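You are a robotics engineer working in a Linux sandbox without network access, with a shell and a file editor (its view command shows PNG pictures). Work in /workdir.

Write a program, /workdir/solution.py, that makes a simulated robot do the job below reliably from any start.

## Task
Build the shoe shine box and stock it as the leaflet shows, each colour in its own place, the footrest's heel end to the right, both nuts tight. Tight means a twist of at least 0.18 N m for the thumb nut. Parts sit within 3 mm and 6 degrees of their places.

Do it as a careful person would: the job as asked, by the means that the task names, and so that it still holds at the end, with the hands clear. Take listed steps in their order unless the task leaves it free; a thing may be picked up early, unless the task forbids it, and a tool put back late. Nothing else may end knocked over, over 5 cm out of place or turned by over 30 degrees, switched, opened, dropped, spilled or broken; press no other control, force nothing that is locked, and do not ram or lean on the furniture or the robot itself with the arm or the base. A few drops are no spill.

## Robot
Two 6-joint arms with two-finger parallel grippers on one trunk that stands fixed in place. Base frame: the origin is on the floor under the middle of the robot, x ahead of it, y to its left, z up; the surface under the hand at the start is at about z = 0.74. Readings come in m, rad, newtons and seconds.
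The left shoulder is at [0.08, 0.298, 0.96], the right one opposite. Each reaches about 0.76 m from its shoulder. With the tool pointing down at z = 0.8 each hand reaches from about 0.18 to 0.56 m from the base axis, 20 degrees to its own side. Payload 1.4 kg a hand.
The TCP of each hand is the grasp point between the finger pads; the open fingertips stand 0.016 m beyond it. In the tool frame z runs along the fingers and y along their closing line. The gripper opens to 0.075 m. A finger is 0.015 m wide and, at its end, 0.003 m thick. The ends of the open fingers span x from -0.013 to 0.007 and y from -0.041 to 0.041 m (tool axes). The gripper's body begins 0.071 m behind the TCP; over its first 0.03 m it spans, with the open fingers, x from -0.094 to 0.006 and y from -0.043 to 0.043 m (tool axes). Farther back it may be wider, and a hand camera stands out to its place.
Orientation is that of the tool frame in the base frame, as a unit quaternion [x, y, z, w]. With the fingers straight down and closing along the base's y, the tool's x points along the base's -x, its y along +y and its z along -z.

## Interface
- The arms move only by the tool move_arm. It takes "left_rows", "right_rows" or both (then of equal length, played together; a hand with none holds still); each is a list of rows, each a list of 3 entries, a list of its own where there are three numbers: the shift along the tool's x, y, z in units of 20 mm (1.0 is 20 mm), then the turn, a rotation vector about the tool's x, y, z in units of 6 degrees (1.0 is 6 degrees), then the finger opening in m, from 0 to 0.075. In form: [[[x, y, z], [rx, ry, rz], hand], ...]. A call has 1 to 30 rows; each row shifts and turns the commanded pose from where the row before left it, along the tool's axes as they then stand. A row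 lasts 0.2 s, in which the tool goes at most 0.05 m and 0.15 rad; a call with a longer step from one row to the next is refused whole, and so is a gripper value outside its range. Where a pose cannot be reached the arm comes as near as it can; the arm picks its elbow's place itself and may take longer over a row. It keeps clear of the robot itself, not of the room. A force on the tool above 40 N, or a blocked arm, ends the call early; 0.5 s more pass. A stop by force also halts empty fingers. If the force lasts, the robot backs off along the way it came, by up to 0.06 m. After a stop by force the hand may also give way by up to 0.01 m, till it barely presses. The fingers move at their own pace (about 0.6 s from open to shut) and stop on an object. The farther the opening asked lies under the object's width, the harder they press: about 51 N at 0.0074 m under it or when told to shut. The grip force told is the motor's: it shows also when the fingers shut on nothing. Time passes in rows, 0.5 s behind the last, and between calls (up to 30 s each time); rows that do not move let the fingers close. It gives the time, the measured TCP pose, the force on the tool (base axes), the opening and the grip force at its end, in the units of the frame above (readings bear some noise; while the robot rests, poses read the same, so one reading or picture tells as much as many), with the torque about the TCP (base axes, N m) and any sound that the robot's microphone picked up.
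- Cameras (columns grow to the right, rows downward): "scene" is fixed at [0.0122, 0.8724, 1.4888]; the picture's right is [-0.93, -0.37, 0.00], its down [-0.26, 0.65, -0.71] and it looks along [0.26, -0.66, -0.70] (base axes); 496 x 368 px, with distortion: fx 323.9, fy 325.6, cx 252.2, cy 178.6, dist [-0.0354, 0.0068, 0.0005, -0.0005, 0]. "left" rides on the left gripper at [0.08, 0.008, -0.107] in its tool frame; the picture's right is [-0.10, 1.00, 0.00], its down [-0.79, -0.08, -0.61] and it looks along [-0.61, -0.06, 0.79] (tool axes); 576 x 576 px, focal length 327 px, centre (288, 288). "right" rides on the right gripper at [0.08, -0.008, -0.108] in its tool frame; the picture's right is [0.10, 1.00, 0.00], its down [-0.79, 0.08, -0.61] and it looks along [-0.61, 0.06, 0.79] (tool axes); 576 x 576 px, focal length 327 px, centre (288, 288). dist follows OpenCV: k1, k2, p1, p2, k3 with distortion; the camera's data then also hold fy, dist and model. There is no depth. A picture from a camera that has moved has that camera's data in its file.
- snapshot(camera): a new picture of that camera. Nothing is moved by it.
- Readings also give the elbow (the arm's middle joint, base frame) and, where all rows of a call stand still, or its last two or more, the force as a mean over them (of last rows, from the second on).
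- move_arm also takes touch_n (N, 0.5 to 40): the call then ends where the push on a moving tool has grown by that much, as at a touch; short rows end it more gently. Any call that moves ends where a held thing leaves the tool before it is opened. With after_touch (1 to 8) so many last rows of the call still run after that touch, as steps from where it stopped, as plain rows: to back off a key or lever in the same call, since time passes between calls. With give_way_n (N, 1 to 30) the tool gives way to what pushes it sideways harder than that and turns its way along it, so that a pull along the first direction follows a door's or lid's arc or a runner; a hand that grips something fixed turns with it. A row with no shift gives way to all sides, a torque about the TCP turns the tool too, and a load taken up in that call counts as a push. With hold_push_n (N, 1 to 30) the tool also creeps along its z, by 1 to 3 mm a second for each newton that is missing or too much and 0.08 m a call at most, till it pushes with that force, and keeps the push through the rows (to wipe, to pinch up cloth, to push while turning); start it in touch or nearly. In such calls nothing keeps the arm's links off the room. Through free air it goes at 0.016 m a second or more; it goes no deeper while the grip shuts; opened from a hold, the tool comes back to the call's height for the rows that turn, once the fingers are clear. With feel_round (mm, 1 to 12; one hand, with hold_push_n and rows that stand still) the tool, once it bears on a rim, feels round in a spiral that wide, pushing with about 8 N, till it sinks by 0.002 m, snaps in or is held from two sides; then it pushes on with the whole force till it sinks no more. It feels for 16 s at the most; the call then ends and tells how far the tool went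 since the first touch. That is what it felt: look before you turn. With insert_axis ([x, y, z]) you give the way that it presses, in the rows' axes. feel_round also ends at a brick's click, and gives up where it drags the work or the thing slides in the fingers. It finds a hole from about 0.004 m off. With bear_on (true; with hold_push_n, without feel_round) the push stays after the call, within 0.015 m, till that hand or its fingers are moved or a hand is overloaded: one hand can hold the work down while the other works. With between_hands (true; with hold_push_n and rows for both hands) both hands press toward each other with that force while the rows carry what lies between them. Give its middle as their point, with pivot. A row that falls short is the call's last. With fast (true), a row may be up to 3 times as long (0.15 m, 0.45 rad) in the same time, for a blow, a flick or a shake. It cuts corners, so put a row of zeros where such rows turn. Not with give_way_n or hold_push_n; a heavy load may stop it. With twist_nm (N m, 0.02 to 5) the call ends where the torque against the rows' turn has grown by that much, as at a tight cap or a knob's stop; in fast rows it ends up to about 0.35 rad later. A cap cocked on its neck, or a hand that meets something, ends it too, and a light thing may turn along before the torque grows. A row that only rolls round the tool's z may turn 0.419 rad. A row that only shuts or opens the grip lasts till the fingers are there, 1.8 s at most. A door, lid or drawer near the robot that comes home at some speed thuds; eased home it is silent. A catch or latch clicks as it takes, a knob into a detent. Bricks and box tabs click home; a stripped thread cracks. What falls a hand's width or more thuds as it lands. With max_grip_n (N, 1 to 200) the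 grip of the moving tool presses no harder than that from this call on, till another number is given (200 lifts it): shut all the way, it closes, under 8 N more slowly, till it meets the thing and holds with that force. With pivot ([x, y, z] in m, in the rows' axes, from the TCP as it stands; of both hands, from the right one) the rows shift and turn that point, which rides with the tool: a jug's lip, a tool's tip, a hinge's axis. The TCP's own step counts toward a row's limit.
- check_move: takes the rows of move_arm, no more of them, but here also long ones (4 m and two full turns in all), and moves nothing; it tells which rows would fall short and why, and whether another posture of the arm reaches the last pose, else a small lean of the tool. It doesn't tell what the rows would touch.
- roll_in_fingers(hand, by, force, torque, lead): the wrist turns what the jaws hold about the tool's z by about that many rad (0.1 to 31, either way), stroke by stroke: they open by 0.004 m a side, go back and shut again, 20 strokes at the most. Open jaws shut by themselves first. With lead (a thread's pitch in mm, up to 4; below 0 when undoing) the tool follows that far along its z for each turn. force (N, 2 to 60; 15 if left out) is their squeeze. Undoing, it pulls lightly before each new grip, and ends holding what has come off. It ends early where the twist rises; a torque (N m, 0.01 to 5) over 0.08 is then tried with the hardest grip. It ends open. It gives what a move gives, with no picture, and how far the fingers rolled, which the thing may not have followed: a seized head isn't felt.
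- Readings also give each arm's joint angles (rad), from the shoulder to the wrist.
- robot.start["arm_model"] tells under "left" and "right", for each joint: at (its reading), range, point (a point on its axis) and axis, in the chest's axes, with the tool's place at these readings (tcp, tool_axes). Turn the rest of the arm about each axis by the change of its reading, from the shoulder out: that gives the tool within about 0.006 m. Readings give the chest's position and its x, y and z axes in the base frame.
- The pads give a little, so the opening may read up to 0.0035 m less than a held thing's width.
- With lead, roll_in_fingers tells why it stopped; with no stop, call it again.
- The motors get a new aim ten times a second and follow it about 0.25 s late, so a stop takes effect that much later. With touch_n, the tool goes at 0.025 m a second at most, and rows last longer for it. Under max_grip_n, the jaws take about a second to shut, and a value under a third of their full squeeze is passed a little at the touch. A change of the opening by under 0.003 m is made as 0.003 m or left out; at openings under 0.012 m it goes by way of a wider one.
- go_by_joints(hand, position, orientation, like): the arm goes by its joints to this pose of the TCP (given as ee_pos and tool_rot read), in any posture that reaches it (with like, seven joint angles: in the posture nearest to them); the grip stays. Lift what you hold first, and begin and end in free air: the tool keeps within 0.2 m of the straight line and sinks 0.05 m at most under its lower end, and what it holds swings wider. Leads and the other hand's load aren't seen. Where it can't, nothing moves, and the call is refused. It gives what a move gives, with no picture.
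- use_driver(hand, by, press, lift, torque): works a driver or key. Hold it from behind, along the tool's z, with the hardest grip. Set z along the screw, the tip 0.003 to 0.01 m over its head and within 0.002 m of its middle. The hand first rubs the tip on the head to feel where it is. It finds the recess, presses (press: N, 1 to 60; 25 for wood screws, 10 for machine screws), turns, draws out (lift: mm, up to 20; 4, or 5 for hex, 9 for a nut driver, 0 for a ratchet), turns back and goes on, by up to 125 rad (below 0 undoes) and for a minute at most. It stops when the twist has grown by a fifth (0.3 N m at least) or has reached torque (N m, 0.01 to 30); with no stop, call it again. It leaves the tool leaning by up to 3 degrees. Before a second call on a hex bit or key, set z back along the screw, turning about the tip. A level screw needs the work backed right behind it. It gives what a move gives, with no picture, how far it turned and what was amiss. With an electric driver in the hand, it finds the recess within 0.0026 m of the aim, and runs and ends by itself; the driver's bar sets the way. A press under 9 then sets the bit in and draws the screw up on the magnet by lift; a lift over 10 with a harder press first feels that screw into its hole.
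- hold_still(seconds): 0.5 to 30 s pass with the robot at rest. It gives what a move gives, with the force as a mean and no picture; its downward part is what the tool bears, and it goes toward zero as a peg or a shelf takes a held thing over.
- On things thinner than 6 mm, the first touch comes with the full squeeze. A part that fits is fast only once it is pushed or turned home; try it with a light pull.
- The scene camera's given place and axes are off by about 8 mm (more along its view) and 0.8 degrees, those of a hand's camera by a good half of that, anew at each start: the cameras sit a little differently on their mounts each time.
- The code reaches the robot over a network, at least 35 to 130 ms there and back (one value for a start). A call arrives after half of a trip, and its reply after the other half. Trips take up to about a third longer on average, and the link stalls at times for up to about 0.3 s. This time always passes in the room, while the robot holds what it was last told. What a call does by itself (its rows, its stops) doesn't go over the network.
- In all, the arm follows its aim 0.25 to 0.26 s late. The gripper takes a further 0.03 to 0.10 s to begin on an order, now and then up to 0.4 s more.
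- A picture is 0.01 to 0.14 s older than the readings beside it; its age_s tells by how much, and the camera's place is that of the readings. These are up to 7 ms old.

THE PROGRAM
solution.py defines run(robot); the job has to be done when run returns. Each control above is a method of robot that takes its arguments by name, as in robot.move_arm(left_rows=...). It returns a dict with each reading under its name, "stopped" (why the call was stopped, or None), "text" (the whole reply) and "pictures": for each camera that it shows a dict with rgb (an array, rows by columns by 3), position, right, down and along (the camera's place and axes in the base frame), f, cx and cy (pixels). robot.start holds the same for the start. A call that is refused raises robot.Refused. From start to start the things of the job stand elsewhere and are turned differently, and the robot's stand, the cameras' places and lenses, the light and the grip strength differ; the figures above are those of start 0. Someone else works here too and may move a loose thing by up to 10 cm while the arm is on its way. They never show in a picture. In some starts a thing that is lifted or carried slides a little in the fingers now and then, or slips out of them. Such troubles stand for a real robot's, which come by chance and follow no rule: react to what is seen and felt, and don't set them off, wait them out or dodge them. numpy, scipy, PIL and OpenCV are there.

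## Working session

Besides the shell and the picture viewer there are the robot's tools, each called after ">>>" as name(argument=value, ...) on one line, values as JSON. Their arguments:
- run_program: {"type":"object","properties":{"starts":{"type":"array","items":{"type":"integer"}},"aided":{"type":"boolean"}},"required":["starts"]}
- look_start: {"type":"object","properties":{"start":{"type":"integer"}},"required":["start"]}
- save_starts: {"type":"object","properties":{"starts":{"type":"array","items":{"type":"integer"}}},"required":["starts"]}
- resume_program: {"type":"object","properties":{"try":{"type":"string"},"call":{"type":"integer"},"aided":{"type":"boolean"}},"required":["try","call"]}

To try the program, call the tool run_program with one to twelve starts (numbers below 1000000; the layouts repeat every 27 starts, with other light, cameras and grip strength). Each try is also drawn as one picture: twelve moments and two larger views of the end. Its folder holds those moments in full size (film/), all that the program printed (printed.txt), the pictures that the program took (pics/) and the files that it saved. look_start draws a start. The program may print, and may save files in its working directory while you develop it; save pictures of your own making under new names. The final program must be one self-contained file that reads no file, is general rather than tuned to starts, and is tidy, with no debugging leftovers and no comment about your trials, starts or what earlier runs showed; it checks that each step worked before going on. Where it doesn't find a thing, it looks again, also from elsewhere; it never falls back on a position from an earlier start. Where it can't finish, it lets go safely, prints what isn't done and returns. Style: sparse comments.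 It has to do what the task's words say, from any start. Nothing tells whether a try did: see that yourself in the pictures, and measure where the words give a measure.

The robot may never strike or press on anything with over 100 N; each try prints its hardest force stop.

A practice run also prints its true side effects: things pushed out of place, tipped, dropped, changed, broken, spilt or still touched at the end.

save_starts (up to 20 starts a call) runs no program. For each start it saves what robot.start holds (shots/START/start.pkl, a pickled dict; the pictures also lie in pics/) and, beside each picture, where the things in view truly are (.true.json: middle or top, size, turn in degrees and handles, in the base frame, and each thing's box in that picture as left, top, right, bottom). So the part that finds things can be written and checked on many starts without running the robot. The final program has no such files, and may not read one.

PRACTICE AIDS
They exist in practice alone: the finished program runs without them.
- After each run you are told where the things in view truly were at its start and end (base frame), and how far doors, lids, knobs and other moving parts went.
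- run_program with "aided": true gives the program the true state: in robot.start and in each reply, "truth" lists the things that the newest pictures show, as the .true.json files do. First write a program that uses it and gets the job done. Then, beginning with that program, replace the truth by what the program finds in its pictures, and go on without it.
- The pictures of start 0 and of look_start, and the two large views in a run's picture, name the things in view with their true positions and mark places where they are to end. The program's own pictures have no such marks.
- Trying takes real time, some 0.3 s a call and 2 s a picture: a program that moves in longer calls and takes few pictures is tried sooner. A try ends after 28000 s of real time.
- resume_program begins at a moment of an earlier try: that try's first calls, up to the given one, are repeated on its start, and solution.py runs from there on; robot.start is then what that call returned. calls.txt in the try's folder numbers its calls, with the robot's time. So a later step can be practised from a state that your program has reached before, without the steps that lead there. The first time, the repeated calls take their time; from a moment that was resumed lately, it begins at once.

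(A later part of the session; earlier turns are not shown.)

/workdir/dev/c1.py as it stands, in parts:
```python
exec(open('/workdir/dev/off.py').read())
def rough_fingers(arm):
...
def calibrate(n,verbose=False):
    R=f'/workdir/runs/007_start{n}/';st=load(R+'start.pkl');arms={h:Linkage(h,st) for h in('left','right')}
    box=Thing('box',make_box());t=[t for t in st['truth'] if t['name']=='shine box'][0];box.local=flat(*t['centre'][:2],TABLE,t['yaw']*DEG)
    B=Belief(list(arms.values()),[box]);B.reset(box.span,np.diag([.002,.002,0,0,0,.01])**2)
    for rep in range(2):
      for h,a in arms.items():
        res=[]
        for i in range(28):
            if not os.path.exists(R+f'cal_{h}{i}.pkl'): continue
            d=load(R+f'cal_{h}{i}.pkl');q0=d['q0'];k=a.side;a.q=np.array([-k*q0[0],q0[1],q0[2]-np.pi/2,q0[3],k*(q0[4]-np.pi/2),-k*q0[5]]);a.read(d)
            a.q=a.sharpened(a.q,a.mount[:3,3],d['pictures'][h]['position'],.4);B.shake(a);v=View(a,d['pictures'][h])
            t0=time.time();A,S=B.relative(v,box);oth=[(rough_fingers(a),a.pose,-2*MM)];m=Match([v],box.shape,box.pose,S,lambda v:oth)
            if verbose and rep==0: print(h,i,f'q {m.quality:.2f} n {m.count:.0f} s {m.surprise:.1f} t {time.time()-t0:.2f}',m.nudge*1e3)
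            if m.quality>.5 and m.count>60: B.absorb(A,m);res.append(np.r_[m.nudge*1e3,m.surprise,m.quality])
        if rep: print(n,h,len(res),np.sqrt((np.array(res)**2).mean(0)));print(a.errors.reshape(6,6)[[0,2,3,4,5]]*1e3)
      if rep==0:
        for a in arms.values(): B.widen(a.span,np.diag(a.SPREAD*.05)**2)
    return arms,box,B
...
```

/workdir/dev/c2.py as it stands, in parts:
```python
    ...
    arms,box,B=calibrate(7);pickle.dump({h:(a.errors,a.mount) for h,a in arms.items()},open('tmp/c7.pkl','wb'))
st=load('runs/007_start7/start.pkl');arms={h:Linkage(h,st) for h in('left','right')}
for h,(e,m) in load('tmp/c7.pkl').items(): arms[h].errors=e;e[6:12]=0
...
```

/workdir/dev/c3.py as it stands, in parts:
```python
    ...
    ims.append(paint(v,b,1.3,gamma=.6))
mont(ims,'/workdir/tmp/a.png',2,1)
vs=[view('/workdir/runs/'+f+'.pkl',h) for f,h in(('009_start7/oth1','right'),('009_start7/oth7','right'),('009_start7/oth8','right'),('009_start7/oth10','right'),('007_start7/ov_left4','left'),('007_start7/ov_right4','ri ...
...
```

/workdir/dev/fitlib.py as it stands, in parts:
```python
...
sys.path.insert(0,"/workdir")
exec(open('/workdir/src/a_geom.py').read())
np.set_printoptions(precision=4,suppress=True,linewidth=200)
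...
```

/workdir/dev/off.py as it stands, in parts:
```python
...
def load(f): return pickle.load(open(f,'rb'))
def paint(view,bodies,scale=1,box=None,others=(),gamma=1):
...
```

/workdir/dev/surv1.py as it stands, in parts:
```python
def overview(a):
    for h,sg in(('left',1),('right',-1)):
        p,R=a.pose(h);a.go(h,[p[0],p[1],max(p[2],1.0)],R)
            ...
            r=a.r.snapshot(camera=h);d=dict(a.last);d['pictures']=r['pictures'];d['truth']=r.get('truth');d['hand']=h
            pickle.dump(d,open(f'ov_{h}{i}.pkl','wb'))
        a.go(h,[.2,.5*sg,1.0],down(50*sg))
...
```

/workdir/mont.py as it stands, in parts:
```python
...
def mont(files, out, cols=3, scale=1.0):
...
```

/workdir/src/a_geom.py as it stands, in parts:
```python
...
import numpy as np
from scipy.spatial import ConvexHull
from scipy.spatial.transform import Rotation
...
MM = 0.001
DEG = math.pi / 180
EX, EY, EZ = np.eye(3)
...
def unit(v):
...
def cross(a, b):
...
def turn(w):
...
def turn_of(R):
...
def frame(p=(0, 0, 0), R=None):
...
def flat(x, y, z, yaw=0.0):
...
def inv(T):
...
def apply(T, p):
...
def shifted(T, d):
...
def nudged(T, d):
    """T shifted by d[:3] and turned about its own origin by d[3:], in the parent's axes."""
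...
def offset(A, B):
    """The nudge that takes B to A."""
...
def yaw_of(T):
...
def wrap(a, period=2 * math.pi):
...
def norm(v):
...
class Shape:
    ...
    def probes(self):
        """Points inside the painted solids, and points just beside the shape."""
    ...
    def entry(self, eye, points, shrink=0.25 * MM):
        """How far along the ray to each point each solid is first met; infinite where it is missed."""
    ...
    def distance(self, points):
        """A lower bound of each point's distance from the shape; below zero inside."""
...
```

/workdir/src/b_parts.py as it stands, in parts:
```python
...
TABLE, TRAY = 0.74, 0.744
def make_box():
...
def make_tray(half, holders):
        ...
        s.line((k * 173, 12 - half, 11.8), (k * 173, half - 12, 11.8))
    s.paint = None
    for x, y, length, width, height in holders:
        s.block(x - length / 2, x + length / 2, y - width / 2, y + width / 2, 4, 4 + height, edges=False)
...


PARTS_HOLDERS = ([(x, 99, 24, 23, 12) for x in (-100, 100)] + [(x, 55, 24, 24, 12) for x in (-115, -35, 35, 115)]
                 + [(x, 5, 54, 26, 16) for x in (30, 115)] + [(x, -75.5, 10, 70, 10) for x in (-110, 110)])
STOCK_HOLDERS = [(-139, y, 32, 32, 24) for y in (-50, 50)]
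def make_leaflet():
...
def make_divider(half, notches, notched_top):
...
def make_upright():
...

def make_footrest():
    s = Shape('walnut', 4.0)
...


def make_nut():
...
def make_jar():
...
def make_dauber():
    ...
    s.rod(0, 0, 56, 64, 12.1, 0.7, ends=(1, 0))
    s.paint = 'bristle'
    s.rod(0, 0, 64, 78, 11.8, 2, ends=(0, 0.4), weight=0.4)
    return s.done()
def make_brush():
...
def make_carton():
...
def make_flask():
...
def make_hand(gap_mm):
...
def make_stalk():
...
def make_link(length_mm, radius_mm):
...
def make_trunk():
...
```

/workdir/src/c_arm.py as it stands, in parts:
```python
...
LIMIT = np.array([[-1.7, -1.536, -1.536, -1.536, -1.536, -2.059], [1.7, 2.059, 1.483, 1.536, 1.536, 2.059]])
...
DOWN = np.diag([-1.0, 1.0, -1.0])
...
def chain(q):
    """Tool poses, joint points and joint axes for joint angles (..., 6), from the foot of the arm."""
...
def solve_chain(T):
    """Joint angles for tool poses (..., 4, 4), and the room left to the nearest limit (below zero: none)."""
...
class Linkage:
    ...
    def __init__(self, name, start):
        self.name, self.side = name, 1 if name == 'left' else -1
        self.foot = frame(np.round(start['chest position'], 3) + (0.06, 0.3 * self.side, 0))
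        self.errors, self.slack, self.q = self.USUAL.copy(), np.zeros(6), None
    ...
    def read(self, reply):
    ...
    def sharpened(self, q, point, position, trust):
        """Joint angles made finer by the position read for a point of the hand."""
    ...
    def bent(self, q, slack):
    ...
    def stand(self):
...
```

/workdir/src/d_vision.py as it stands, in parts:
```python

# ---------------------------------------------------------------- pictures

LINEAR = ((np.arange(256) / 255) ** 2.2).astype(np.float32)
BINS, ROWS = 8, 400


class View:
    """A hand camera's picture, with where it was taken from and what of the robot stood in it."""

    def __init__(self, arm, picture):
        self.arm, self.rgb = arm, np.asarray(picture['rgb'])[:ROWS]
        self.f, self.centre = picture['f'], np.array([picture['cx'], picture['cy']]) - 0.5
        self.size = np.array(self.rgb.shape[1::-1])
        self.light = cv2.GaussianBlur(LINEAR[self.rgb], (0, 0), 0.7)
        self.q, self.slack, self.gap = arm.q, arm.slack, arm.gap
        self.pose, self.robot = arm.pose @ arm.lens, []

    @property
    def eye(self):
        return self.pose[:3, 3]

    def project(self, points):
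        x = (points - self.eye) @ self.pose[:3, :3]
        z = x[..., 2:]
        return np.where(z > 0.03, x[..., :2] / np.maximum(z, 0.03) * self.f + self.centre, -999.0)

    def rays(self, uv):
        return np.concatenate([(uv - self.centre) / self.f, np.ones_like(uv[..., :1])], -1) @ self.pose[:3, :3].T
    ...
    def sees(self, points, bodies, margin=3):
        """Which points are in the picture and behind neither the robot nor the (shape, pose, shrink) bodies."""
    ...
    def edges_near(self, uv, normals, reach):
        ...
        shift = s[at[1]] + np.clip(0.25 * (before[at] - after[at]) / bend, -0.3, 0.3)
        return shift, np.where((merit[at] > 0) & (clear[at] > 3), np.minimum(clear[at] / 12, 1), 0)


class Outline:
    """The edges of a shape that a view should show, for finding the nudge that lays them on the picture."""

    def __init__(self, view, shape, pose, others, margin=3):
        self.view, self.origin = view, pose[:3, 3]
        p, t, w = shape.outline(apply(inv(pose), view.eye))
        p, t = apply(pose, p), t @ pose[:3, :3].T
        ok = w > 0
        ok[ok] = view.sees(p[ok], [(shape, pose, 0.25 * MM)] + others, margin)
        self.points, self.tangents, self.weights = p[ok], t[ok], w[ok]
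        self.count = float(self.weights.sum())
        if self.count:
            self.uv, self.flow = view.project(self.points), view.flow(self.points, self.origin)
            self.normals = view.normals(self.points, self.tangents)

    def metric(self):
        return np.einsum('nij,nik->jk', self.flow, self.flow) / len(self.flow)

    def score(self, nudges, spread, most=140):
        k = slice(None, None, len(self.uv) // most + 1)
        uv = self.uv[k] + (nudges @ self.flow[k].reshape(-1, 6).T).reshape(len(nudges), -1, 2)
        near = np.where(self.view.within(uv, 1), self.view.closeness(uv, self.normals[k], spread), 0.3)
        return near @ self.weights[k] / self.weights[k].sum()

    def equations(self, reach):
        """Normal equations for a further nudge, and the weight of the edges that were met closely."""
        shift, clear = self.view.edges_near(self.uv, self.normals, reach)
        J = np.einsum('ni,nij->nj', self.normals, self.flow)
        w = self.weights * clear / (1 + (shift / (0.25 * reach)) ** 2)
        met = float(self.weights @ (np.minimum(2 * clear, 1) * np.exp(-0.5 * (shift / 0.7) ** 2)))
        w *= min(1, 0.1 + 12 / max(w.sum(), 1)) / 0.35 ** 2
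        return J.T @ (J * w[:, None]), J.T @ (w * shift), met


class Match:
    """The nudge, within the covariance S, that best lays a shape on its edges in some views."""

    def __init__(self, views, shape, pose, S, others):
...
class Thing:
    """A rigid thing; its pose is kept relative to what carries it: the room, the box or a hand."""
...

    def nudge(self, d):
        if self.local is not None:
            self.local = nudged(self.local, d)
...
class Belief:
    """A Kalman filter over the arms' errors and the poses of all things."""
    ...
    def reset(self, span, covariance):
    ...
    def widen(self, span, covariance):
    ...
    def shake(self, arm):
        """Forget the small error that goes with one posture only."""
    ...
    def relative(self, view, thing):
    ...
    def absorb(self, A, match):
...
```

```bash
cd /workdir && export OMP_NUM_THREADS=1 OPENBLAS_NUM_THREADS=1 && cat > src/e_motion.py <<'E'


# ---------------------------------------------------------------- moving an arm

OPEN = 0.075


def tool_down(x, y, z, yaw=0.0, pitch=0.0):
    return frame((x, y, z), turn(EZ * yaw * DEG) @ turn(-EY * pitch * DEG) @ DOWN)


def between(corners, step=0.03):
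    """Joint angles along straight lines through the corners."""
    path = [corners[0][None]]
    for a, b in zip(corners[:-1], corners[1:]):
        n = int(np.abs(b - a).max() / step) + 1
        path.append(a + np.outer(np.arange(1, n + 1) / n, b - a))
    return np.vstack(path)


def paced(path, pace):
    """The path cut into rows that start and end gently."""
    T = chain(path)[0]
    steps = np.maximum(np.linalg.norm(np.diff(T[:, :3, 3], axis=0), axis=1),
                       np.linalg.norm(np.diff(T[:, :3, :3], axis=0), axis=(1, 2)) / 4.5)
    way = np.r_[0, np.cumsum(steps + 1e-9)]
    for n in itertools.count(1):
        k = np.arange(n)
        speeds = np.minimum(1, np.minimum(0.4 * (k + 1), 0.3 * (n - k)))
        if speeds.sum() * pace >= way[-1]:
            at = np.r_[0, np.cumsum(speeds)] / speeds.sum() * way[-1]
            return np.column_stack([np.interp(at, way, joint) for joint in path.T])


class Arm(Linkage):
    """Follows paths of true joint angles, aiming ahead of each joint by what its friction takes."""

    DRAG = MM * np.array([4.5, 13, 10, 7, 7.5, 7])
    STIFFNESS = np.array([80, 80, 80, 10, 10, 10])

    def __init__(self, name, world):
        super().__init__(name, world.robot.start)
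        self.world, self.aim, self.opening, self.white = world, self.q, OPEN, None
        self.lag = np.outer((-1, 0, 1), self.DRAG)
        self.hand, self.held = Thing('hand', make_hand(75)), None
        self.hand.parent, self.hand.local = self, np.eye(4)

    @property
    def angles(self):
        return self.q + self.bent(self.q, self.slack)

    def solve(self, T):
        return solve_chain(inv(self.stand) @ T)

    def tool_at(self, angles):
        return self.stand @ chain(angles)[0]

    def bodies(self, angles=None):
        T, points, axes = chain(self.angles if angles is None else angles)
        T, points, across = self.stand @ T, apply(self.stand, points), self.stand[:3, :3] @ axes[1]
        found = [(make_hand(round(self.gap / MM)), T), (make_stalk(), T)]
        for a, b in zip(points[1:4], points[2:5]):
            z = unit(b - a)
            found.append((make_link(round(norm(b - a) / MM), 42), frame(a, np.c_[cross(across, z), across, z])))
        return found

    def anchor(self):
        """Make the commanded pose the one that is read, which also ends any push."""
        T = self.foot @ chain(np.clip(self.q, LIMIT[0] + 0.01, LIMIT[1] - 0.01))[0]
        self.aim = solve_chain(inv(self.foot) @ T)[0]
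        self.world.call('go_by_joints', hand=self.name, position=T[:3, 3].tolist(),
                        orientation=Rotation.from_matrix(T[:3, :3]).as_quat().tolist())

    def send(self, aims, **options):
        """Play one row for each aim; tells why the arm was stopped, if it was."""
        poses = chain(np.vstack([self.aim, aims]))[0]
        steps = [inv(a) @ b for a, b in zip(poses[:-1], poses[1:])]
        rows = [[(D[:3, 3] / 0.02).tolist(), (turn_of(D[:3, :3]) / (6 * DEG)).tolist(), self.opening] for D in steps]
        for i in range(0, len(rows), 30):
            stopped = self.world.call('move_arm', **{self.name + '_rows': rows[i:i + 30]}, **options)['stopped']
            if stopped:
                self.anchor()
                return stopped
        self.aim = np.array(aims[-1])

    def glide(self, path, pace=0.034, learn=True, **options):
        path = paced(between(np.vstack([self.angles, path])), pace)
        ways, way, last = [], np.zeros(6, int), path[0]
        for angles in path[1:]:
            moved = np.abs(angles - last) > 0.4 * MM
            way, last = np.where(moved, np.sign(angles - last), way).astype(int), np.where(moved, angles, last)
            ways.append(way)
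        ways = np.array(ways)
        reads = path[1:] - self.bent(path[1:], np.where(ways, ways, self.slack))
        aims = reads + self.lag[ways + 1, np.arange(6)]
        stopped = self.send(np.vstack([aims, aims[-1], aims[-1], reads[-1] + self.lag[1]]), **options)
        if not stopped:
            run = (way * (path[-1] - path)).max(0)
            self.slack = np.where(run > 0.012, way, self.slack)
            if learn:
                self.lag[way + 1, np.arange(6)] += 0.7 * np.abs(way) * np.clip(reads[-1] - self.q, -0.008, 0.008)
                self.lag[1] = (self.lag[0] + self.lag[2]) / 2
        return stopped

    def line(self, *poses):
        """Joint angles along straight lines of the tool from where it is through these poses."""
        way = [self.pose]
        for T in poses:
            start, d = way[-1], offset(T, way[-1])
            n = int(max(norm(d[:3]) / 0.005, norm(d[3:]) / 0.03)) + 1
            way += [nudged(start, d * k / n) for k in range(1, n + 1)]
        return np.clip(self.solve(np.array(way[1:]))[0], *LIMIT)

    def settle(self, T, within=0.5 * MM, tries=4, **options):
        for _ in range(tries):
            d = offset(T, self.pose)
            if norm(d[:3]) + 0.05 * norm(d[3:]) < within:
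                break
            stopped = self.glide(self.line(T), 0.02, **options)
            if stopped:
                return stopped

    def grip(self, opening, **options):
        self.opening = float(np.clip(opening, 0, OPEN))
        self.send([self.aim], **options)
E
cat > src/f_world.py <<'E'


# ---------------------------------------------------------------- what stands where

def spread(across, up, tilt, yaw):
    """A pose covariance from spreads in mm and degrees."""
    return np.diag([across * MM, across * MM, up * MM, tilt * DEG, tilt * DEG, yaw * DEG]) ** 2


class Part(Thing):
    def __init__(self, kind, shape, folds, colour=None):
        super().__init__(f'{colour} {kind}' if colour else kind, shape, colour and COLOURS[kind, colour])
        self.kind, self.folds, self.seat = kind, folds, None

    @property
    def twins(self):
        """The turns about its axis that leave it looking the same."""
        return np.array([flat(0, 0, 0, 2 * math.pi * k / self.folds) for k in range(self.folds)])


ROUND = 24
COLOURS = {('brush', 'black'): 'black', ('brush', 'brown'): 'chestnut', ('brush', 'natural'): 'beech',
           ('carton', 'blue'): 'blue', ('carton', 'green'): 'green',
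           ('jar', 'black'): 'black', ('jar', 'brown'): 'mocha', ('jar', 'oxblood'): 'oxblood', ('jar', 'neutral'): 'cream',
           ('dauber', 'black'): 'black', ('dauber', 'natural'): 'beech'}


def make_kit():
    short, upright, nut = make_divider(61.5, (0,), False), make_upright(), make_nut()
    shapes = {'brush': (make_brush(), 2), 'carton': (make_carton(), 2), 'jar': (make_jar(), ROUND), 'dauber': (make_dauber(), ROUND)}
    return ([Part('footrest', make_footrest(), 1), Part('flask', make_flask(), 2)]
            + [Part(kind, *shapes[kind], colour) for kind, colour in COLOURS if kind != 'dauber']
            + [Part('upright', upright, 2) for _ in 'ab'] + [Part('nut', nut, ROUND) for _ in 'ab']
            + [Part('long divider', make_divider(134.5, (-44.5, 44.5), True), 2)] + [Part('short divider', short, 2) for _ in 'ab']
            + [Part('dauber', *shapes['dauber'], colour) for colour in ('natural', 'black')])


class World:
    """The robot, the things around it and what the pictures tell of them."""

    CELL = 0.005

    def __init__(self, robot):
        self.robot = robot
        self.left, self.right = self.arms = [Arm(name, self) for name in ('left', 'right')]
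        self.box, self.leaflet = Thing('box', make_box()), Thing('leaflet', make_leaflet())
        self.trays = [Thing('parts tray', make_tray(123, PARTS_HOLDERS)), Thing('stock tray', make_tray(138.3, STOCK_HOLDERS))]
        self.parts = make_kit()
        self.things = [self.box, self.leaflet] + self.trays + self.parts
        self.belief = Belief(self.arms, self.things + [arm.hand for arm in self.arms])

    def call(self, control, **arguments):
        reply = getattr(self.robot, control)(**arguments)
        for arm in self.arms:
            arm.read(reply)
        return reply

    def other(self, arm):
        return self.right if arm is self.left else self.left

    def known(self, *but):
        return [t for t in self.things if t.local is not None and t not in but]

    def put(self, thing, pose, covariance, parent=None):
        thing.parent, thing.local = parent, inv(parent.pose) @ pose if parent else pose
        R = np.kron(np.eye(2), parent.pose[:3, :3] if parent else np.eye(3))
        self.belief.reset(thing.span, R.T @ covariance @ R)

    def loosen(self, thing, covariance):
        R = np.kron(np.eye(2), thing.parent.pose[:3, :3] if thing.parent else np.eye(3))
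        self.belief.widen(thing.span, R.T @ covariance @ R)

    def picture(self, arm):
        picture = self.robot.snapshot(camera=arm.name)['pictures'][arm.name]
        arm.q = arm.sharpened(arm.q, arm.mount[:3, 3], picture['position'], 0.4)
        self.belief.shake(arm)
        return View(arm, picture, [(shape, pose, -6 * MM) for shape, pose in self.other(arm).bodies()])

    def screens(self, thing):
        bodies = [(t.shape, t.pose, 0.25 * MM) for t in self.known(thing)]
        return lambda view: bodies + view.robot(thing is not view.arm.hand)

    def match(self, view, thing, slack=0):
        view.refresh()
        A, S = self.belief.relative(view, thing)
        return A, Match([view], thing.shape, thing.pose, S + slack, self.screens(thing))

    def track(self, view, thing, least=0.55, slack=None):
        """Fit a thing in a picture and learn from it; None where too little of it is in view."""
        A, match = self.match(view, thing)
        if match.count < min(25, 0.15 * thing.shape.edges[:, 13].sum()):
            return None
        if slack is not None and (match.quality < least + 0.2 or match.surprise > 16):
            wider = self.match(view, thing, slack)[1]
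            if wider.quality > max(least + 0.05, match.quality + 0.03 - 0.003 * match.surprise):
                self.loosen(thing, slack)
                match = wider
        log('track', view.arm.name, thing.name, f'q {match.quality:.2f} n {match.count:.0f} s {match.surprise:.0f}', match.nudge * 1e3)
        if match.quality < least or match.surprise > 45:
            return False
        self.belief.absorb(A, match)
        view.refresh()
        return True

    def ground(self, xy):
        on_tray = [np.all(np.abs(apply(inv(t.pose), (*xy, TABLE))[:2]) < t.shape.hi[:2]) for t in self.trays if t.local is not None]
        return TRAY if any(on_tray) else TABLE

    def guesses(self, thing, views, rests, yaws, window, most):
        """Poses at which the pictures have the thing's colours, the likeliest first."""
        x0, x1, y0, y1 = window
        size = int((x1 - x0) / self.CELL), int((y1 - y0) / self.CELL)
        evidence = [v.evidence(thing, self.known(thing, *self.trays)) for v in views]

        @cache
        def layer(level):
            total = sum(v.on_plane(e, (x0, y0, level * 0.004), self.CELL, size) for v, e in zip(views, evidence))
            return np.pad(total[..., 0] / (total[..., 1] + 0.1 * len(views)), 45)

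        def mean(points):
            cells = np.rint(points / (self.CELL, self.CELL, 0.004)).astype(int) + (45, 45, 0)
            return sum(layer(k)[j:j + size[1], i:i + size[0]] for i, j, k in cells) / len(cells)

        inside, beside = thing.shape.probes
        poses = [flat(0, 0, 0, yaw) @ rest for rest in rests for yaw in yaws]
        scores = np.array([mean(apply(T, inside)) - 0.5 * mean(apply(T, beside)) for T in poses])
        middles = np.array([apply(T, thing.shape.middle) for T in poses])
        corners = np.array([apply(T, inside) for T in poses])
        found = []
        while len(found) < most and scores.max() > 0.15:
            k, j, i = np.unravel_index(scores.argmax(), scores.shape)
            found.append((float(scores[k, j, i]), shifted(poses[k], (x0 + i * self.CELL, y0 + j * self.CELL, 0))))
            for n in np.flatnonzero(np.linalg.norm(corners - middles[:, None] - corners[k] + middles[k], axis=2).max(1)
                                    < 0.6 * thing.shape.reach):
                u, v = np.rint((middles[k, :2] - middles[n, :2]) / self.CELL).astype(int) + (i, j)
                cv2.circle(scores[n], (int(u), int(v)), int(2 + thing.shape.reach / 0.025), 0, -1)
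        return found

    def tint(self, thing, pose, views, paint=None):
        """From 0 to 1, how well the thing's surface would have its colours at this pose."""
        screens = self.screens(thing)
        found = [v.likeness(paint or thing.paint_of(p))[pixels] for v in views
                 for p, pixels in v.patches(thing.shape, pose, screens(v)) if not paint or p == 'own']
        found = np.concatenate(found + [np.zeros(3)])
        return float(found.mean())

    def best_views(self, thing, pose, views, most):
        screens, points = self.screens(thing), apply(pose, thing.shape.probes[0])
        worth = [v.sees(points, screens(v)).mean() ** 2 / norm(v.eye - pose[:3, 3]) for v in views]
        return [views[k] for k in np.argsort(worth)[::-1][:most] if worth[k] > 0.2]

    def collides(self, thing, pose):
        points = apply(pose, thing.shape.skin)
        return any((t.shape.distance(apply(inv(t.pose), points)) < -2.5 * MM).mean() > 0.08 for t in self.known(thing))

    def find(self, part, views, window, rests):
        """Search the pictures for a part; tells whether it was found."""
        part.parent = part.local = None
        reach = norm(part.shape.hi[:2])
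        steps = 1 if part.folds == ROUND else int(2 * math.pi * reach / part.folds / 0.008) + 1
        yaws, best = np.arange(steps) * 2 * math.pi / part.folds / steps, (0.42, None)
        for score, pose in self.guesses(part, views, rests, yaws, window, 7):
            near = self.best_views(part, pose, views, 4)
            S = spread(4, 3, 1.2, 0 if part.folds == ROUND else min(14, 0.4 / reach))
            match = Match(near, part.shape, pose, S, self.screens(part))
            if match.count < 15 or self.collides(part, match.pose):
                continue
            tint = self.tint(part, match.pose, near)
            merit = match.quality * min(1, 0.35 + tint)
            log('find', part.name, f'{score:.2f} q {match.quality:.2f} n {match.count:.0f} tint {tint:.2f}', match.pose[:3, 3] * 1e3, yaw_of(match.pose) / DEG)
            if merit > best[0]:
                best = merit, match.pose
            if merit > 0.72:
                break
        if best[1] is not None:
            self.put(part, best[1], spread(1.5, 1, 1, 0 if part.folds == ROUND else 2))
        return best[1] is not None

    def revisit(self, views, things):
        """Learn from earlier pictures, those that are surest of their place first."""
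        now, left = [(arm.q, arm.slack) for arm in self.arms], list(views)

        def recall(view):
            view.arm.q, view.arm.slack = view.q, view.slack
            self.belief.shake(view.arm)
            view.refresh()
            seen = view.sees(apply(self.box.pose, self.box.shape.skin), view.robot()).mean()
            return seen / math.sqrt(np.trace(self.belief.relative(view, self.box)[1][:3, :3]))

        while left:
            view = max(left, key=recall)
            left.remove(view)
            recall(view)
            view.fitted = any([self.track(view, thing, 0.5) for thing in things(view)])
        for arm, (q, slack) in zip(self.arms, now):
            arm.q, arm.slack = q, slack
            self.belief.shake(arm)

    def find_box(self, views):
        best = 25, None
        for view in views:
            for _, pose in self.guesses(self.box, [view], [flat(0, 0, TABLE)], np.arange(36) * 10 * DEG, (0.2, 0.8, -0.4, 0.4), 3):
                match = Match([view], self.box.shape, pose, spread(12, 14, 3, 5), lambda v: v.robot())
                merit = match.count * (match.quality - 0.55)
                log('box', view.arm.name, f'q {match.quality:.2f} n {match.count:.0f}', match.pose[:3, 3] * 1e3, yaw_of(match.pose) / DEG)
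                if merit > best[0]:
                    best = merit, flat(*match.pose[:2, 3], TABLE, yaw_of(match.pose))
            if best[0] > 80:
                break
        if best[1] is not None:
            self.put(self.box, best[1], spread(25, 0, 0, 5))
        return best[1] is not None

    def find_fixtures(self, views):
        """Find the trays and the leaflet, and calibrate the arms on them and on the box."""
        self.revisit(views, lambda v: [v.arm.hand, self.box])
        y = self.box.pose[1, 3]
        for tray, side in zip(self.trays, (1, -1)):
            window = (0.15, 0.75, *sorted((y + side * 0.15, y + side * 0.55)))
            trials = []
            for _, pose in self.guesses(tray, views, [flat(0, 0, TABLE)], np.arange(-30, 31, 3) * DEG, window, 3):
                trials.append(Match(self.best_views(tray, pose, views, 3), tray.shape, pose, spread(9, 1, 0.2, 2), self.screens(tray)))
                log('tray', f'q {trials[-1].quality:.2f} n {trials[-1].count:.0f}', trials[-1].pose[:3, 3] * 1e3, yaw_of(trials[-1].pose) / DEG)
            best = max(trials, key=lambda m: m.quality, default=None)
            if best is None or best.quality < 0.3:
                return False
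            self.put(tray, flat(*best.pose[:2, 3], TABLE, yaw_of(best.pose)), spread(5, 0.3, 0, 1))
        for arm in self.arms:
            self.belief.reset(arm.span, np.diag(0.4 * arm.SPREAD) ** 2)
        self.put(self.box, self.box.pose, spread(6, 0, 0, 1))
        self.revisit(views, lambda v: [v.arm.hand, self.box] + self.trays)
        behind = self.aisle @ flat(0.225, 0, 0)
        match = Match(self.best_views(self.box, self.box.pose, views, 6), self.leaflet.shape, behind, spread(25, 1, 0.5, 4),
                      self.screens(self.leaflet))
        log('leaflet', f'q {match.quality:.2f} n {match.count:.0f}', (inv(self.aisle) @ match.pose)[:3, 3] * 1e3, match.nudge[3:] / DEG)
        self.put(self.leaflet, match.pose if match.quality > 0.4 else behind, spread(3, 1, 0.5, 1))
        return True

    @property
    def aisle(self):
        """The middle of the free strip between the trays, with x along it."""
        ends = [apply(t.pose, (0, -side * t.shape.hi[1], 0)) for t, side in zip(self.trays, (1, -1))]
        return flat(*np.mean(ends, 0)[:2], TABLE, np.mean([yaw_of(t.pose) for t in self.trays]))

    def tell_colours(self, kind, views):
        """Give each found part of a kind the colour that suits the whole set best."""
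        parts = [p for p in self.parts if p.kind == kind and p.local is not None and p.parent is None]
        labels = [(p.name, p.colour) for p in parts]
        fit = np.log([[0.02 + self.tint(p, p.pose, views, colour) for _, colour in labels] for p in parts])
        log('colours', kind, np.exp(fit).round(2).tolist())
        for part, k in zip(parts, max(itertools.permutations(range(len(parts))), key=lambda o: fit[np.arange(len(o)), o].sum())):
            part.name, part.colour = labels[k]
E
python3 - <<'E'
p='/workdir/src/d_vision.py';s=open(p).read()
s=s.replace('''BINS, ROWS = 8, 400

''','''BINS, ROWS = 8, 400

# Linear colours relative to the table's.
PAINTS = {'walnut': (0.43, 0.22, 0.14), 'tray': (0.40, 0.53, 0.67), 'beech': (0.85, 0.55, 0.28), 'brass': (0.85, 0.54, 0.065),
          'black': (0.09, 0.095, 0.115), 'chestnut': (0.55, 0.22, 0.11), 'mocha': (0.2, 0.09, 0.055), 'oxblood': (0.6, 0.06, 0.08),
          'cream': (1.1, 1.08, 0.95), 'white': (1.2, 1.25, 1.55), 'teal': (0.12, 0.48, 0.64), 'green': (0.10, 0.37, 0.21),
          'blue': (0.06, 0.125, 0.38)}


@cache
def paint_table(paint):
    """For each cell of colour, how like this paint it is in some shade or gloss."""
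    cells = (np.indices((32, 32, 32)).reshape(3, -1).T + 0.5) / 20
    mixes = np.sqrt([shade * (np.array(PAINTS[paint]) + gloss) for shade in np.geomspace(0.28, 2.6, 40) for gloss in (0, 0.04, 0.09)])
    gap = cKDTree(mixes).query(cells)[0] / (0.035 + 0.04 * cells.mean(1))
    return np.exp(-0.5 * gap ** 2).astype(np.float32)


def table_colour(views):
    pixels = np.vstack([v.light[4::8, 4::8].reshape(-1, 3) for v in views])
    pale = pixels[pixels.min(1) > 0.5 * pixels.max(1)]
    return np.median(pale[pale.sum(1) > np.median(pale.sum(1))], axis=0)

''')
s=s.replace('''    def __init__(self, arm, picture):
        self.arm, self.rgb''','''    def __init__(self, arm, picture, far_arm):
        self.arm, self.rgb''')
s=s.replace('''        self.pose, self.robot = arm.pose @ arm.lens, []
''','''        self.far_arm, self.fitted = far_arm, False
        self.refresh()

    def refresh(self):
        self.tool = self.arm.pose
        self.pose = self.tool @ self.arm.lens

    def robot(self, hand=True):
        return [(make_hand(round(self.gap / MM)), self.tool, -1.2 * MM)] * hand + self.far_arm + [(make_trunk(), np.eye(4), 0)]
''')
s=s.replace('''        return shift, np.where((merit[at] > 0) & (clear[at] > 3), np.minimum(clear[at] / 12, 1), 0)
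''','''        return shift, np.where((merit[at] > 0) & (clear[at] > 3), np.minimum(clear[at] / 12, 1), 0)

    @cached_property
    def cells(self):
        return np.minimum(np.sqrt(self.light / self.arm.white) * 20, 31).astype(np.int16) @ np.array([1024, 32, 1], np.int16)

    def likeness(self, *paints):
        return np.max([paint_table(p) for p in paints], axis=0)[self.cells]

    @cached_property
    def open_air(self):
        """Where the picture shows the table top and what stands on it."""
        rays = self.rays(np.indices(self.size // 4).T * 4 + 1.5).reshape(-1, 3)
        ends = self.eye + rays * ((TABLE - self.eye[2]) / np.minimum(rays[:, 2:], -0.15))
        free = self.sees(ends, self.robot(), 0) & (rays[:, 2] < -0.15)
        free = cv2.erode(free.reshape(self.size[::-1] // 4).astype(np.float32), np.ones((3, 3)))
        return cv2.resize(free, tuple(self.size.tolist()))

    def evidence(self, thing, known):
        """Per pixel, the likeness to the thing's paints times a weight, and that weight."""
        weight, like = self.open_air.copy(), self.likeness(*thing.paints)
        for other in (t for t in known if t.paints):
            mask = np.zeros(weight.shape, np.uint8)
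            for hull in other.shape.hulls:
                x = (apply(other.pose, hull) - self.eye) @ self.pose[:3, :3]
                if x[:, 2].min() > 0.02:
                    corners = cv2.convexHull(np.rint(x[:, :2] / x[:, 2:] * self.f + self.centre).astype(np.int32))
                    cv2.fillConvexPoly(mask, corners, 1)
                    cv2.polylines(mask, [corners], True, 1, 3)
            inside = mask > 0
            own = np.max([paint_table(p) for p in other.paints], axis=0)[self.cells[inside]]
            weight[inside] *= 1 - np.minimum(1, 2.5 * own)
        return cv2.GaussianBlur(np.dstack([like * weight, weight]), (0, 0), 1)

    def on_plane(self, image, corner, cell, size):
        """The image as it falls on a level grid."""
        K = np.array([[self.f, 0, self.centre[0]], [0, self.f, self.centre[1]], [0, 0, 1]])
        H = K @ self.pose[:3, :3].T @ np.c_[EX * cell, EY * cell, corner - self.eye]
        return cv2.warpPerspective(image, H, size, flags=cv2.INTER_LINEAR | cv2.WARP_INVERSE_MAP)

    def patches(self, shape, pose, bodies):
        """For each paint of a shape, the pixels that should show it."""
        uv = self.project(apply(pose, np.vstack(shape.hulls)))
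        lo, hi = np.clip([uv.min(0), uv.max(0)], 4, self.size - 5).astype(int)
        step = int(math.sqrt(np.prod(hi - lo) / 500)) + 1
        uv = np.mgrid[lo[0]:hi[0]:step, lo[1]:hi[1]:step].reshape(2, -1).T
        if not len(uv):
            return []
        back, rays = inv(pose), self.rays(uv.astype(float))
        depths = shape.entry(apply(back, self.eye), apply(back, self.eye + rays), 0.7 * MM)
        hit = np.isfinite(depths.min(0))
        hit[hit] = self.sees(self.eye + rays[hit] * depths.min(0)[hit, None], bodies)
        paints = np.array([p or '' for p in shape.paints])[depths.argmin(0)]
        return [(p, tuple(uv[hit & (paints == p)].T[::-1])) for p in set(paints[hit]) if p]
''')
s=s.replace('''    def nudge(self, d):
        if self.local''','''    def paint_of(self, paint):
        return self.colour if paint == 'own' else paint

    @property
    def paints(self):
        return {self.paint_of(p) for p in self.shape.paints if p}

    def nudge(self, d):
        if self.local''')
open(p,'w').write(s)
p='/workdir/src/a_geom.py';s=open(p).read()
s=s.replace('import ConvexHull','import ConvexHull, cKDTree')
open(p,'w').write(s)
p='/workdir/src/b_parts.py';s=open(p).read()
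s=s.replace("    s.paint = 'bristle'\n","    s.paint = None\n")
open(p,'w').write(s)
E
cat >> dev/off.py <<'E'
VERBOSE=True
def log(*a):
    if VERBOSE: print(*[(f'{x:.1f}' if isinstance(x,float) else (np.round(x,1) if isinstance(x,np.ndarray) else x)) for x in a])
class Fake:
    def __init__(s,start): s.start=start;s.next=None
    def snapshot(s,camera): return s.next
E
cat > dev/d1.py <<'E'
exec(open('/workdir/dev/off.py').read())
n=int(sys.argv[1]);R=f'/workdir/runs/007_start{n}/';rb=Fake(load(R+'start.pkl'));w=World(rb);views=[];truth={}
for h,a in zip(('left','right'),w.arms):
    for f in [f'ov_{h}{i}' for i in range(5)]+[f'cal_{h}{i}' for i in (2,9)]:
        d=load(R+f+'.pkl');rb.next=d
        for b in w.arms: b.read(d)
        views.append(w.picture(a))
        for t in d.get('truth',[]): truth[t['name'],tuple(t['centre'])]=t
    a.white=table_colour([v for v in views if v.arm is a]);print(a.white)
    w.belief.reset(a.hand.span,spread(.2,.2,.05,.05))
t0=time.time();w.find_box([views[i] for i in(3,10,4,11)]);w.find_fixtures(views);print(time.time()-t0)
y=w.aisle[1,3]
for p in w.parts: w.find(p,views,(.1,.9,y-.7,y+.7),[flat(0,0,.746 if p.kind!='footrest' else .752)])
for k in('brush','jar','carton','dauber'): w.tell_colours(k,views)
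print(time.time()-t0)
for p in [w.box]+w.parts:
    if p.local is None: print(p.name,'MISSING');continue
    c=apply(p.pose,p.shape.middle);t=min(truth.values(),key=lambda t:norm(c-t['centre']));print(p.name,t['name'],(c-t['centre'])*1e3,round(wrap(yaw_of(p.pose)/DEG-t['yaw'],90),1))
mont([paint(v,[(t.shape,t.pose) for t in w.known()],1,others=v.robot()) for v in [views[i] for i in(1,2,3,7,8,10)]],'/workdir/tmp/a.png',3,1)
E
python3 dev/d1.py 7
```

```text
[0.5  0.44 0.32]
[0.29 0.28 0.23]
box left q 0.45 n 634 [515.8  -3.  733.2] 90.4
box left q 0.27 n 591 [499.7  -0.3 734.5] -115.0
box left q 0.50 n 688 [526.7  -8.2 732.7] -92.3
box right q 0.96 n 688 [503.3  -9.2 730.1] -92.8
box right q 0.27 n 607 [542.8  24.2 761.2] -38.9
box right q 0.30 n 654 [499.  -24.9 735.6] 88.2
track right hand q 0.87 n 75 s 7 [10.6  5.5 -5.5  2.2  3.8  4.3]
track right box q 0.90 n 721 s 2 [ -2.7 -25.5  -9.8  -6.6  36.6   6.8]
track right hand q 0.88 n 75 s 0 [ 0.1 -0.  -0.   0.2 -1.2 -0.3]
track right box q 0.96 n 646 s 5 [-2.5  5.9  0.   2.3  1.4  2.5]
track right hand q 0.87 n 75 s 0 [ 0.  -0.  -0.  -0.  -0.2  0.3]
track right box q 0.96 n 688 s 3 [-2.1 -1.3 -2.4 -1.6  4.7 -2.2]
track right hand q 0.81 n 75 s 0 [ 0.  -0.  -0.   0.1  0.   0.2]
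track right box q 0.94 n 509 s 4 [ 1.8 -2.4 -0.1 -3.4  0.2 -3.5]
track right hand q 0.86 n 75 s 0 [-0.  -0.  -0.  -0.2  0.1  0.2]
track right box q 0.96 n 324 s 2 [-0.8  0.4  0.1  1.   0.7 -1.1]
track right hand q 0.86 n 75 s 0 [ 0.  -0.  -0.  -0.2 -0.4  0.2]
track right box q 0.93 n 188 s 4 [ 2.6 -1.7  1.   0.4 -1.  -4.9]
track right hand q 0.90 n 75 s 0 [ 0.  -0.  -0.  -0.1 -0.  -0. ]
track right box q 0.96 n 100 s 6 [-1.   2.3  0.9  2.4  0.2  2.3]
track left hand q 0.87 n 74 s 2 [-5.1 -0.6 -2.3 -2.3 -2.2 -5.5]
track left box q 0.96 n 735 s 8 [  5.3  -1.8  18.5   7.7 -73.5   6.8]
track left hand q 0.86 n 74 s 0 [-0.  -0.   0.  -0.5  0.5  0.1]
track left box q 0.95 n 670 s 4 [ 2.9  2.3 -1.2  4.5  0.4 -3.1]
track left hand q 0.84 n 74 s 0 [-0.  -0.  -0.  -0.6  0.4 -0.8]
track left box q 0.95 n 337 s 2 [-1.2  1.1 -1.1  1.1  1.4 -0.1]
track left hand q 0.82 n 74 s 0 [-0.  -0.  -0.  -0.2  0.1 -0.1]
track left box q 0.94 n 487 s 1 [-1.  -1.   0.  -1.9  2.1 -0.2]
track left hand q 0.74 n 74 s 0 [-0.   0.  -0.   0.2  0.1 -0.2]
track left box q 0.93 n 491 s 9 [ 1.3 -2.8  1.4  1.8 -4.6 -3.1]
track left hand q 0.85 n 74 s 0 [-0.  -0.   0.  -0.  -0.1 -0.1]
track left box q 0.88 n 177 s 8 [ 4.8  2.9  1.9  0.8 -5.2  4.3]
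track left hand q 0.86 n 74 s 0 [-0.  -0.  -0.  -0.2 -0.  -0.4]
track left box q 0.88 n 108 s 1 [ 0.2  1.2 -0.5  0.9  0.4  0.7]
tray q 0.64 n 341 [506.5 341.1 741.4] -3.1
tray q 0.33 n 329 [509.7 407.1 741.8] -0.1
tray q 0.40 n 297 [502.8 269.7 739.8] -3.0
tray q 0.57 n 325 [ 402.3 -342.   740.6] -10.4
tray q 0.47 n 335 [ 456.3 -350.   739.8] -10.2
tray q 0.40 n 340 [ 554.4 -367.6  738.6] -10.2
track right hand q 0.87 n 75 s 0 [-0.  -0.   0.  -0.3  1.   0.2]
track right box q 0.90 n 721 s 0 [ 1.2  0.1  0.5  0.1 -1.6  0.6]
track right parts tray q 0.63 n 117 s 2 [-0.2 -3.5  0.6  0.8 -1.1 -1.7]
track right hand q 0.88 n 75 s 0 [ 0.   0.  -0.   0.1 -0.4 -0.1]
track right box q 0.96 n 646 s 1 [-0.8  0.   0.1 -0.9  0.7 -0.1]
track right parts tray q 0.70 n 72 s 7 [ 0.5  0.5  0.7  0.7 -0.7  0.6]
track right hand q 0.88 n 75 s 0 [-0.  -0.  -0.  -0.2 -0.   0. ]
track right box q 0.96 n 688 s 1 [ 0.3 -0.6 -0.8 -0.8  1.5 -1. ]
track right parts tray q 0.84 n 49 s 5 [ 1.  -0.1 -0.1  0.1 -0.7 -1.8]
track right stock tray q 0.66 n 40 s 3 [-5.1  5.1 -0.  -0.   0.1 22.3]
track right hand q 0.81 n 75 s 0 [-0.  -0.   0.   0.   0.1  0. ]
track right box q 0.94 n 508 s 2 [ 0.2 -0.3 -0.2  0.5  0.9 -2.2]
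track right parts tray q 0.68 n 66 s 3 [-0.7 -0.2  0.2 -0.  -0.6  2.8]
track right stock tray q 0.88 n 66 s 5 [-0.6  0.7 -0.   0.   0.1 -4.3]
track right hand q 0.85 n 75 s 0 [-0.  -0.  -0.  -0.1  0.1  0.1]
track right box q 0.96 n 323 s 1 [ 0.3  0.   0.3  0.8 -0.3 -1.3]
track right stock tray q 0.61 n 42 s 2 [-0.4 -0.1 -0.2  0.1  0.6 -0.5]
track right hand q 0.86 n 75 s 0 [ 0.  -0.  -0.  -0.2 -0.3  0.2]
track right box q 0.94 n 188 s 3 [ 1.9 -1.7  0.8 -0.2 -1.2 -3.2]
track right stock tray q 0.77 n 127 s 8 [-1.1 -0.5  1.1  1.1  0.7 -1.1]
track right hand q 0.90 n 75 s 0 [ 0.   0.  -0.  -0.1 -0.  -0.1]
track right box q 0.96 n 100 s 5 [-0.8  1.8  0.9  1.9 -0.   2. ]
track right stock tray q 0.77 n 80 s 5 [-0.1 -0.7  0.6 -1.4 -1.1  1.1]
track left hand q 0.87 n 74 s 0 [ 0.1  0.  -0.   0.5 -1.3 -0.9]
track left box q 0.96 n 735 s 0 [-0.7  0.4  0.6 -2.   1.2  4.7]
track left parts tray q 0.80 n 62 s 9 [-0.1  0.6  0.9  1.7  0.3  0.4]
track left stock tray q 0.65 n 27 s 2 [ 0.4  0.   0.1 -0.5 -0.8  0.5]
track left hand q 0.86 n 74 s 0 [-0.  -0.   0.  -0.5 -0.2  0.1]
track left box q 0.95 n 670 s 4 [-1.3  0.4 -1.   1.2  0.1 -4.5]
track left parts tray q 0.54 n 73 s 10 [ 1.3 -0.2 -0.9 -1.7 -1.5 -2.5]
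track left hand q 0.81 n 74 s 0 [-0.  -0.  -0.  -0.3  0.1 -0.1]
track left box q 0.94 n 487 s 2 [-0.9  1.5 -1.   2.6  2.7  0.3]
track left parts tray q 0.72 n 41 s 4 [ 0.4 -0.4 -0.2  0.  -0.4  0.3]
track left stock tray q 0.86 n 30 s 0 [ 0.1 -0.   0.1 -0.2 -0.1 -0. ]
track left hand q 0.74 n 74 s 0 [-0.   0.  -0.   0.1  0.2 -0.2]
track left box q 0.93 n 491 s 3 [ 0.5 -0.4  0.2  2.2 -0.7 -0.9]
track left stock tray q 0.65 n 117 s 1 [ 0.2  0.  -0.3  0.1 -0.6 -0.2]
track left hand q 0.85 n 74 s 0 [-0.  -0.   0.  -0.2 -0.1 -0.1]
track left box q 0.95 n 337 s 0 [-0.4 -0.  -0.2 -0.   0.5 -0.3]
track left parts tray q 0.62 n 76 s 16 [-0.2  0.9  1.   2.4 -1.3  1.1]
track left hand q 0.85 n 74 s 0 [-0.  -0.   0.   0.  -0.1 -0. ]
track left box q 0.88 n 177 s 5 [ 2.8  1.6  1.2  0.2 -2.7  2.6]
track left parts tray q 0.62 n 115 s 39 [-2.5  1.8  1.1 -2.   1.3  3.9]
track left hand q 0.87 n 74 s 0 [-0.  -0.   0.  -0.1 -0.  -0.1]
track left box q 0.88 n 107 s 1 [ 0.7 -0.4  0.7 -1.  -0.8  0.1]
track left parts tray q 0.82 n 118 s 16 [ 0.4  1.1  0.8  2.2 -1.6 -1.9]
leaflet q 0.72 n 833 [224.4  40.3   3.3] [-0.5 -1.  -1.3]
7.511566400527954
find footrest 0.48 q 0.69 n 1393 tint 0.75 [483.4 251.2 755.5] 0.3
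find footrest 0.42 q 0.50 n 1446 tint 0.61 [484.8 250.7 754.5] -179.9
find footrest 0.42 q 0.40 n 1404 tint 0.36 [418.  251.  755.6] 0.2
find footrest 0.40 q 0.34 n 1474 tint 0.42 [529.5 245.4 747.4] 176.3
find footrest 0.39 q 0.44 n 1420 tint 0.40 [413.3 251.5 755.6] -179.7
find footrest 0.38 q 0.38 n 1568 tint 0.46 [530.1 250.4 754.7] 0.1
find footrest 0.36 q 0.38 n 1530 tint 0.39 [563.4 248.8 748.3] -179.7
find flask 0.35 q 0.73 n 536 tint 0.72 [ 508.1 -445.   743.8] 170.5
find black brush 0.43 q 0.71 n 337 tint 0.85 [ 414.7 -341.1  743.2] 170.7
find black brush 0.42 q 0.17 n 329 tint 0.79 [ 418.8 -335.7  746.1] 117.3
find black brush 0.42 q 0.71 n 343 tint 0.85 [ 414.6 -341.2  743.3] -9.2
find black brush 0.41 q 0.22 n 336 tint 0.77 [ 417.7 -345.   745.6] 40.5
find black brush 0.38 q 0.24 n 348 tint 0.74 [ 427.7 -319.3  750.1] 80.1
find black brush 0.37 q 0.46 n 332 tint 0.84 [ 426.1 -343.1  743.6] 170.1
find black brush 0.37 q 0.19 n 386 tint 0.68 [ 383.1 -318.5  746.7] 118.6
find brown brush 0.52 q 0.81 n 183 tint 0.90 [ 400.7 -427.3  741.9] 170.6
find natural brush 0.55 q 0.76 n 288 tint 0.79 [ 429.3 -254.2  743.3] 170.2
find blue carton 0.37 q 0.76 n 518 tint 0.60 [ 522.3 -358.2  743.5] 170.0
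find green carton 0.43 q 0.77 n 755 tint 0.61 [ 706.9 -286.6  739.4] 72.0
find black jar 0.36 q 0.23 n 286 tint 0.68 [ 359.4 -261.3  749.4] 0.0
find black jar 0.31 q 0.27 n 212 tint 0.59 [ 341.2 -333.6  741.5] -0.0
find black jar 0.30 q 0.43 n 76 tint 0.64 [ 520.  -398.8  738.3] -0.0
find brown jar 0.38 q 0.75 n 309 tint 0.67 [ 343.5 -222.6  744.2] -0.0
find oxblood jar 0.24 q 0.76 n 64 tint 0.59 [ 310.2 -429.7  739.7] 0.0
find neutral jar 0.52 q 0.71 n 269 tint 0.82 [ 332.6 -290.7  744.4] 0.0
find neutral jar 0.48 q 0.10 n 310 tint 0.92 [883.3 464.3 752.4] -0.0
find neutral jar 0.47 q 0.09 n 310 tint 0.90 [882.6 486.5 750.4] 0.0
find neutral jar 0.47 q 0.17 n 309 tint 0.91 [885.4 587.3 747.5] 0.0
find neutral jar 0.47 q 0.12 n 299 tint 0.93 [ 878.6 -384.2  748. ] -0.0
find neutral jar 0.47 q 0.10 n 276 tint 0.93 [883.5 579.1 751.4] -0.0
find neutral jar 0.47 q 0.06 n 310 tint 0.89 [881.3 440.3 746.7] 0.0
find upright 0.35 q 0.35 n 538 tint 0.62 [569.4 355.3 743.2] 132.3
find upright 0.32 q 0.39 n 579 tint 0.26 [399.2 405.8 747.7] 86.9
find upright 0.31 q 0.25 n 641 tint 0.35 [588.8 371.8 749.8] 171.1
find upright 0.30 q 0.30 n 614 tint 0.49 [649.9 355.2 744.2] 154.7
find upright 0.30 q 0.31 n 417 tint 0.32 [ 265.2 -248.2  743.1] 153.4
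find upright 0.35 q 0.35 n 538 tint 0.62 [569.4 355.3 743.2] 132.3
find upright 0.32 q 0.39 n 579 tint 0.26 [399.2 405.8 747.7] 86.9
find upright 0.31 q 0.25 n 641 tint 0.35 [588.8 371.8 749.8] 171.1
find upright 0.30 q 0.30 n 614 tint 0.49 [649.9 355.2 744.2] 154.7
find upright 0.30 q 0.31 n 417 tint 0.32 [ 265.2 -248.2  743.1] 153.4
find nut 0.46 q 0.83 n 260 tint 0.60 [409.1 357.3 745.8] 0.0
find nut 0.32 q 0.77 n 258 tint 0.41 [456.6 347.8 745.8] -0.0
find long divider 0.29 q 0.56 n 1169 tint 0.50 [541.3 438.9 747. ] 177.0
find long divider 0.28 q 0.60 n 1087 tint 0.48 [503.4 440.6 747.1] 177.1
find long divider 0.27 q 0.46 n 1019 tint 0.42 [589.6 389.1 749.9] 176.8
find long divider 0.26 q 0.50 n 1196 tint 0.47 [581.1 436.9 745.3] 177.0
find long divider 0.26 q 0.60 n 1155 tint 0.50 [527.7 439.7 745.4] -2.9
find long divider 0.26 q 0.57 n 1042 tint 0.44 [458.7 442.9 746.5] 177.2
find short divider 0.33 q 0.72 n 614 tint 0.50 [583.2 390.  749.1] 177.0
find short divider 0.32 q 0.35 n 541 tint 0.52 [573.5 351.5 745.5] 15.8
find short divider 0.31 q 0.43 n 612 tint 0.49 [637.2 385.7 750.5] 176.0
find short divider 0.31 q 0.72 n 614 tint 0.50 [583.2 390.1 749.1] -3.1
find short divider 0.31 q 0.35 n 460 tint 0.40 [597.9 373.7 741.6] 45.6
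find short divider 0.30 q 0.29 n 618 tint 0.68 [617.5 363.  748.1] 176.5
find short divider 0.30 q 0.66 n 590 tint 0.45 [604.3 388.9 749.1] -3.0
find short divider 0.30 q 0.39 n 622 tint 0.42 [658.6 381.7 745.4] 25.6
find short divider 0.30 q 0.77 n 588 tint 0.48 [433.7 398.3 748.3] 176.9
find short divider 0.30 q 0.29 n 618 tint 0.68 [617.5 363.  748.1] 176.5
find short divider 0.29 q 0.74 n 592 tint 0.49 [435.  398.1 748.3] -3.0
find short divider 0.27 q 0.39 n 613 tint 0.31 [590.8 354.4 747. ] 27.2
find natural dauber 0.41 q 0.31 n 203 tint 0.81 [555.9 342.2 744.2] -0.0
find natural dauber 0.40 q 0.38 n 282 tint 0.14 [570.8 334.9 751.4] -0.0
find natural dauber 0.37 q 0.36 n 238 tint 0.58 [522.7 353.8 747.7] 0.0
find natural dauber 0.37 q 0.25 n 279 tint 0.74 [656.3 348.3 749.7] 0.0
find natural dauber 0.37 q 0.38 n 257 tint 0.48 [612.3 353.9 748.9] -0.0
find natural dauber 0.36 q 0.38 n 282 tint 0.44 [617.9 359.1 747.9] 0.0
find natural dauber 0.32 q 0.67 n 275 tint 0.77 [ 275.4 -231.4  744.9] 0.0
find black dauber 0.31 q 0.15 n 311 tint 0.43 [ 883.7 -552.6  741.9] -0.0
find black dauber 0.31 q 0.14 n 321 tint 0.43 [ 887.5 -525.   743.1] -0.0
find black dauber 0.31 q 0.46 n 87 tint 0.81 [ 201.9 -146.6  745. ] -0.0
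find black dauber 0.31 q 0.39 n 217 tint 0.68 [ 440.1 -480.7  746.3] 0.0
find black dauber 0.30 q 0.29 n 146 tint 0.55 [ 568.3 -348.9  749.9] 0.0
find black dauber 0.30 q 0.13 n 325 tint 0.44 [ 884.  -495.7  747.8] -0.0
colours brush [[0.86, 0.02, 0.02], [0.03, 0.79, 0.21], [0.02, 0.35, 0.8]]
colours jar [[0.66, 0.04, 0.02, 0.06], [0.13, 0.69, 0.08, 0.19], [0.02, 0.02, 0.51, 0.02], [0.05, 0.05, 0.02, 0.87]]
colours carton [[0.63, 0.02], [0.02, 0.6]]
colours dauber [[0.79, 0.04], [0.04, 0.83]]
35.94660449028015
box shine box [0.43 1.03 0.  ] 0.7
footrest footrest [-2.59  0.37  1.3 ] 0.3
flask lace box [ -7.74 -86.01   9.71] 0.5
black brush shine brush [ 5.85 -0.48 -1.36] 0.7
brown brush shine brush [ 6.59 -0.29 -2.63] 0.6
natural brush shine brush [ 5.39 -0.42 -1.27] 0.2
blue carton lace box [ 6.37  1.11 -0.54] 0.0
green carton lace box [190.59  72.33  -4.61] -8.0
black jar lace box [  3.7  -39.92 -14.84] 10.0
brown jar cream jar [ 3.74 -1.17  0.08] 25.0
oxblood jar cream jar [ 7.08 -1.16 -4.37] 0.0
neutral jar cream jar [ 5.38 -0.59  0.33] -25.0
upright MISSING
upright MISSING
nut short divider [-29.91 -41.71  -9.16] 4.0
nut short divider [ 17.64 -51.18  -9.22] 4.0
long divider long divider [10.85  0.19 -0.33] 1.1
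short divider short divider [-5.7   0.32  3.35] 0.9
short divider short divider [-5.27 -0.61  2.51] 0.9
natural dauber dauber [ 4.14 -1.37  0.58] -32.0
black dauber dauber [-70.44  83.25   0.63] -32.0
```

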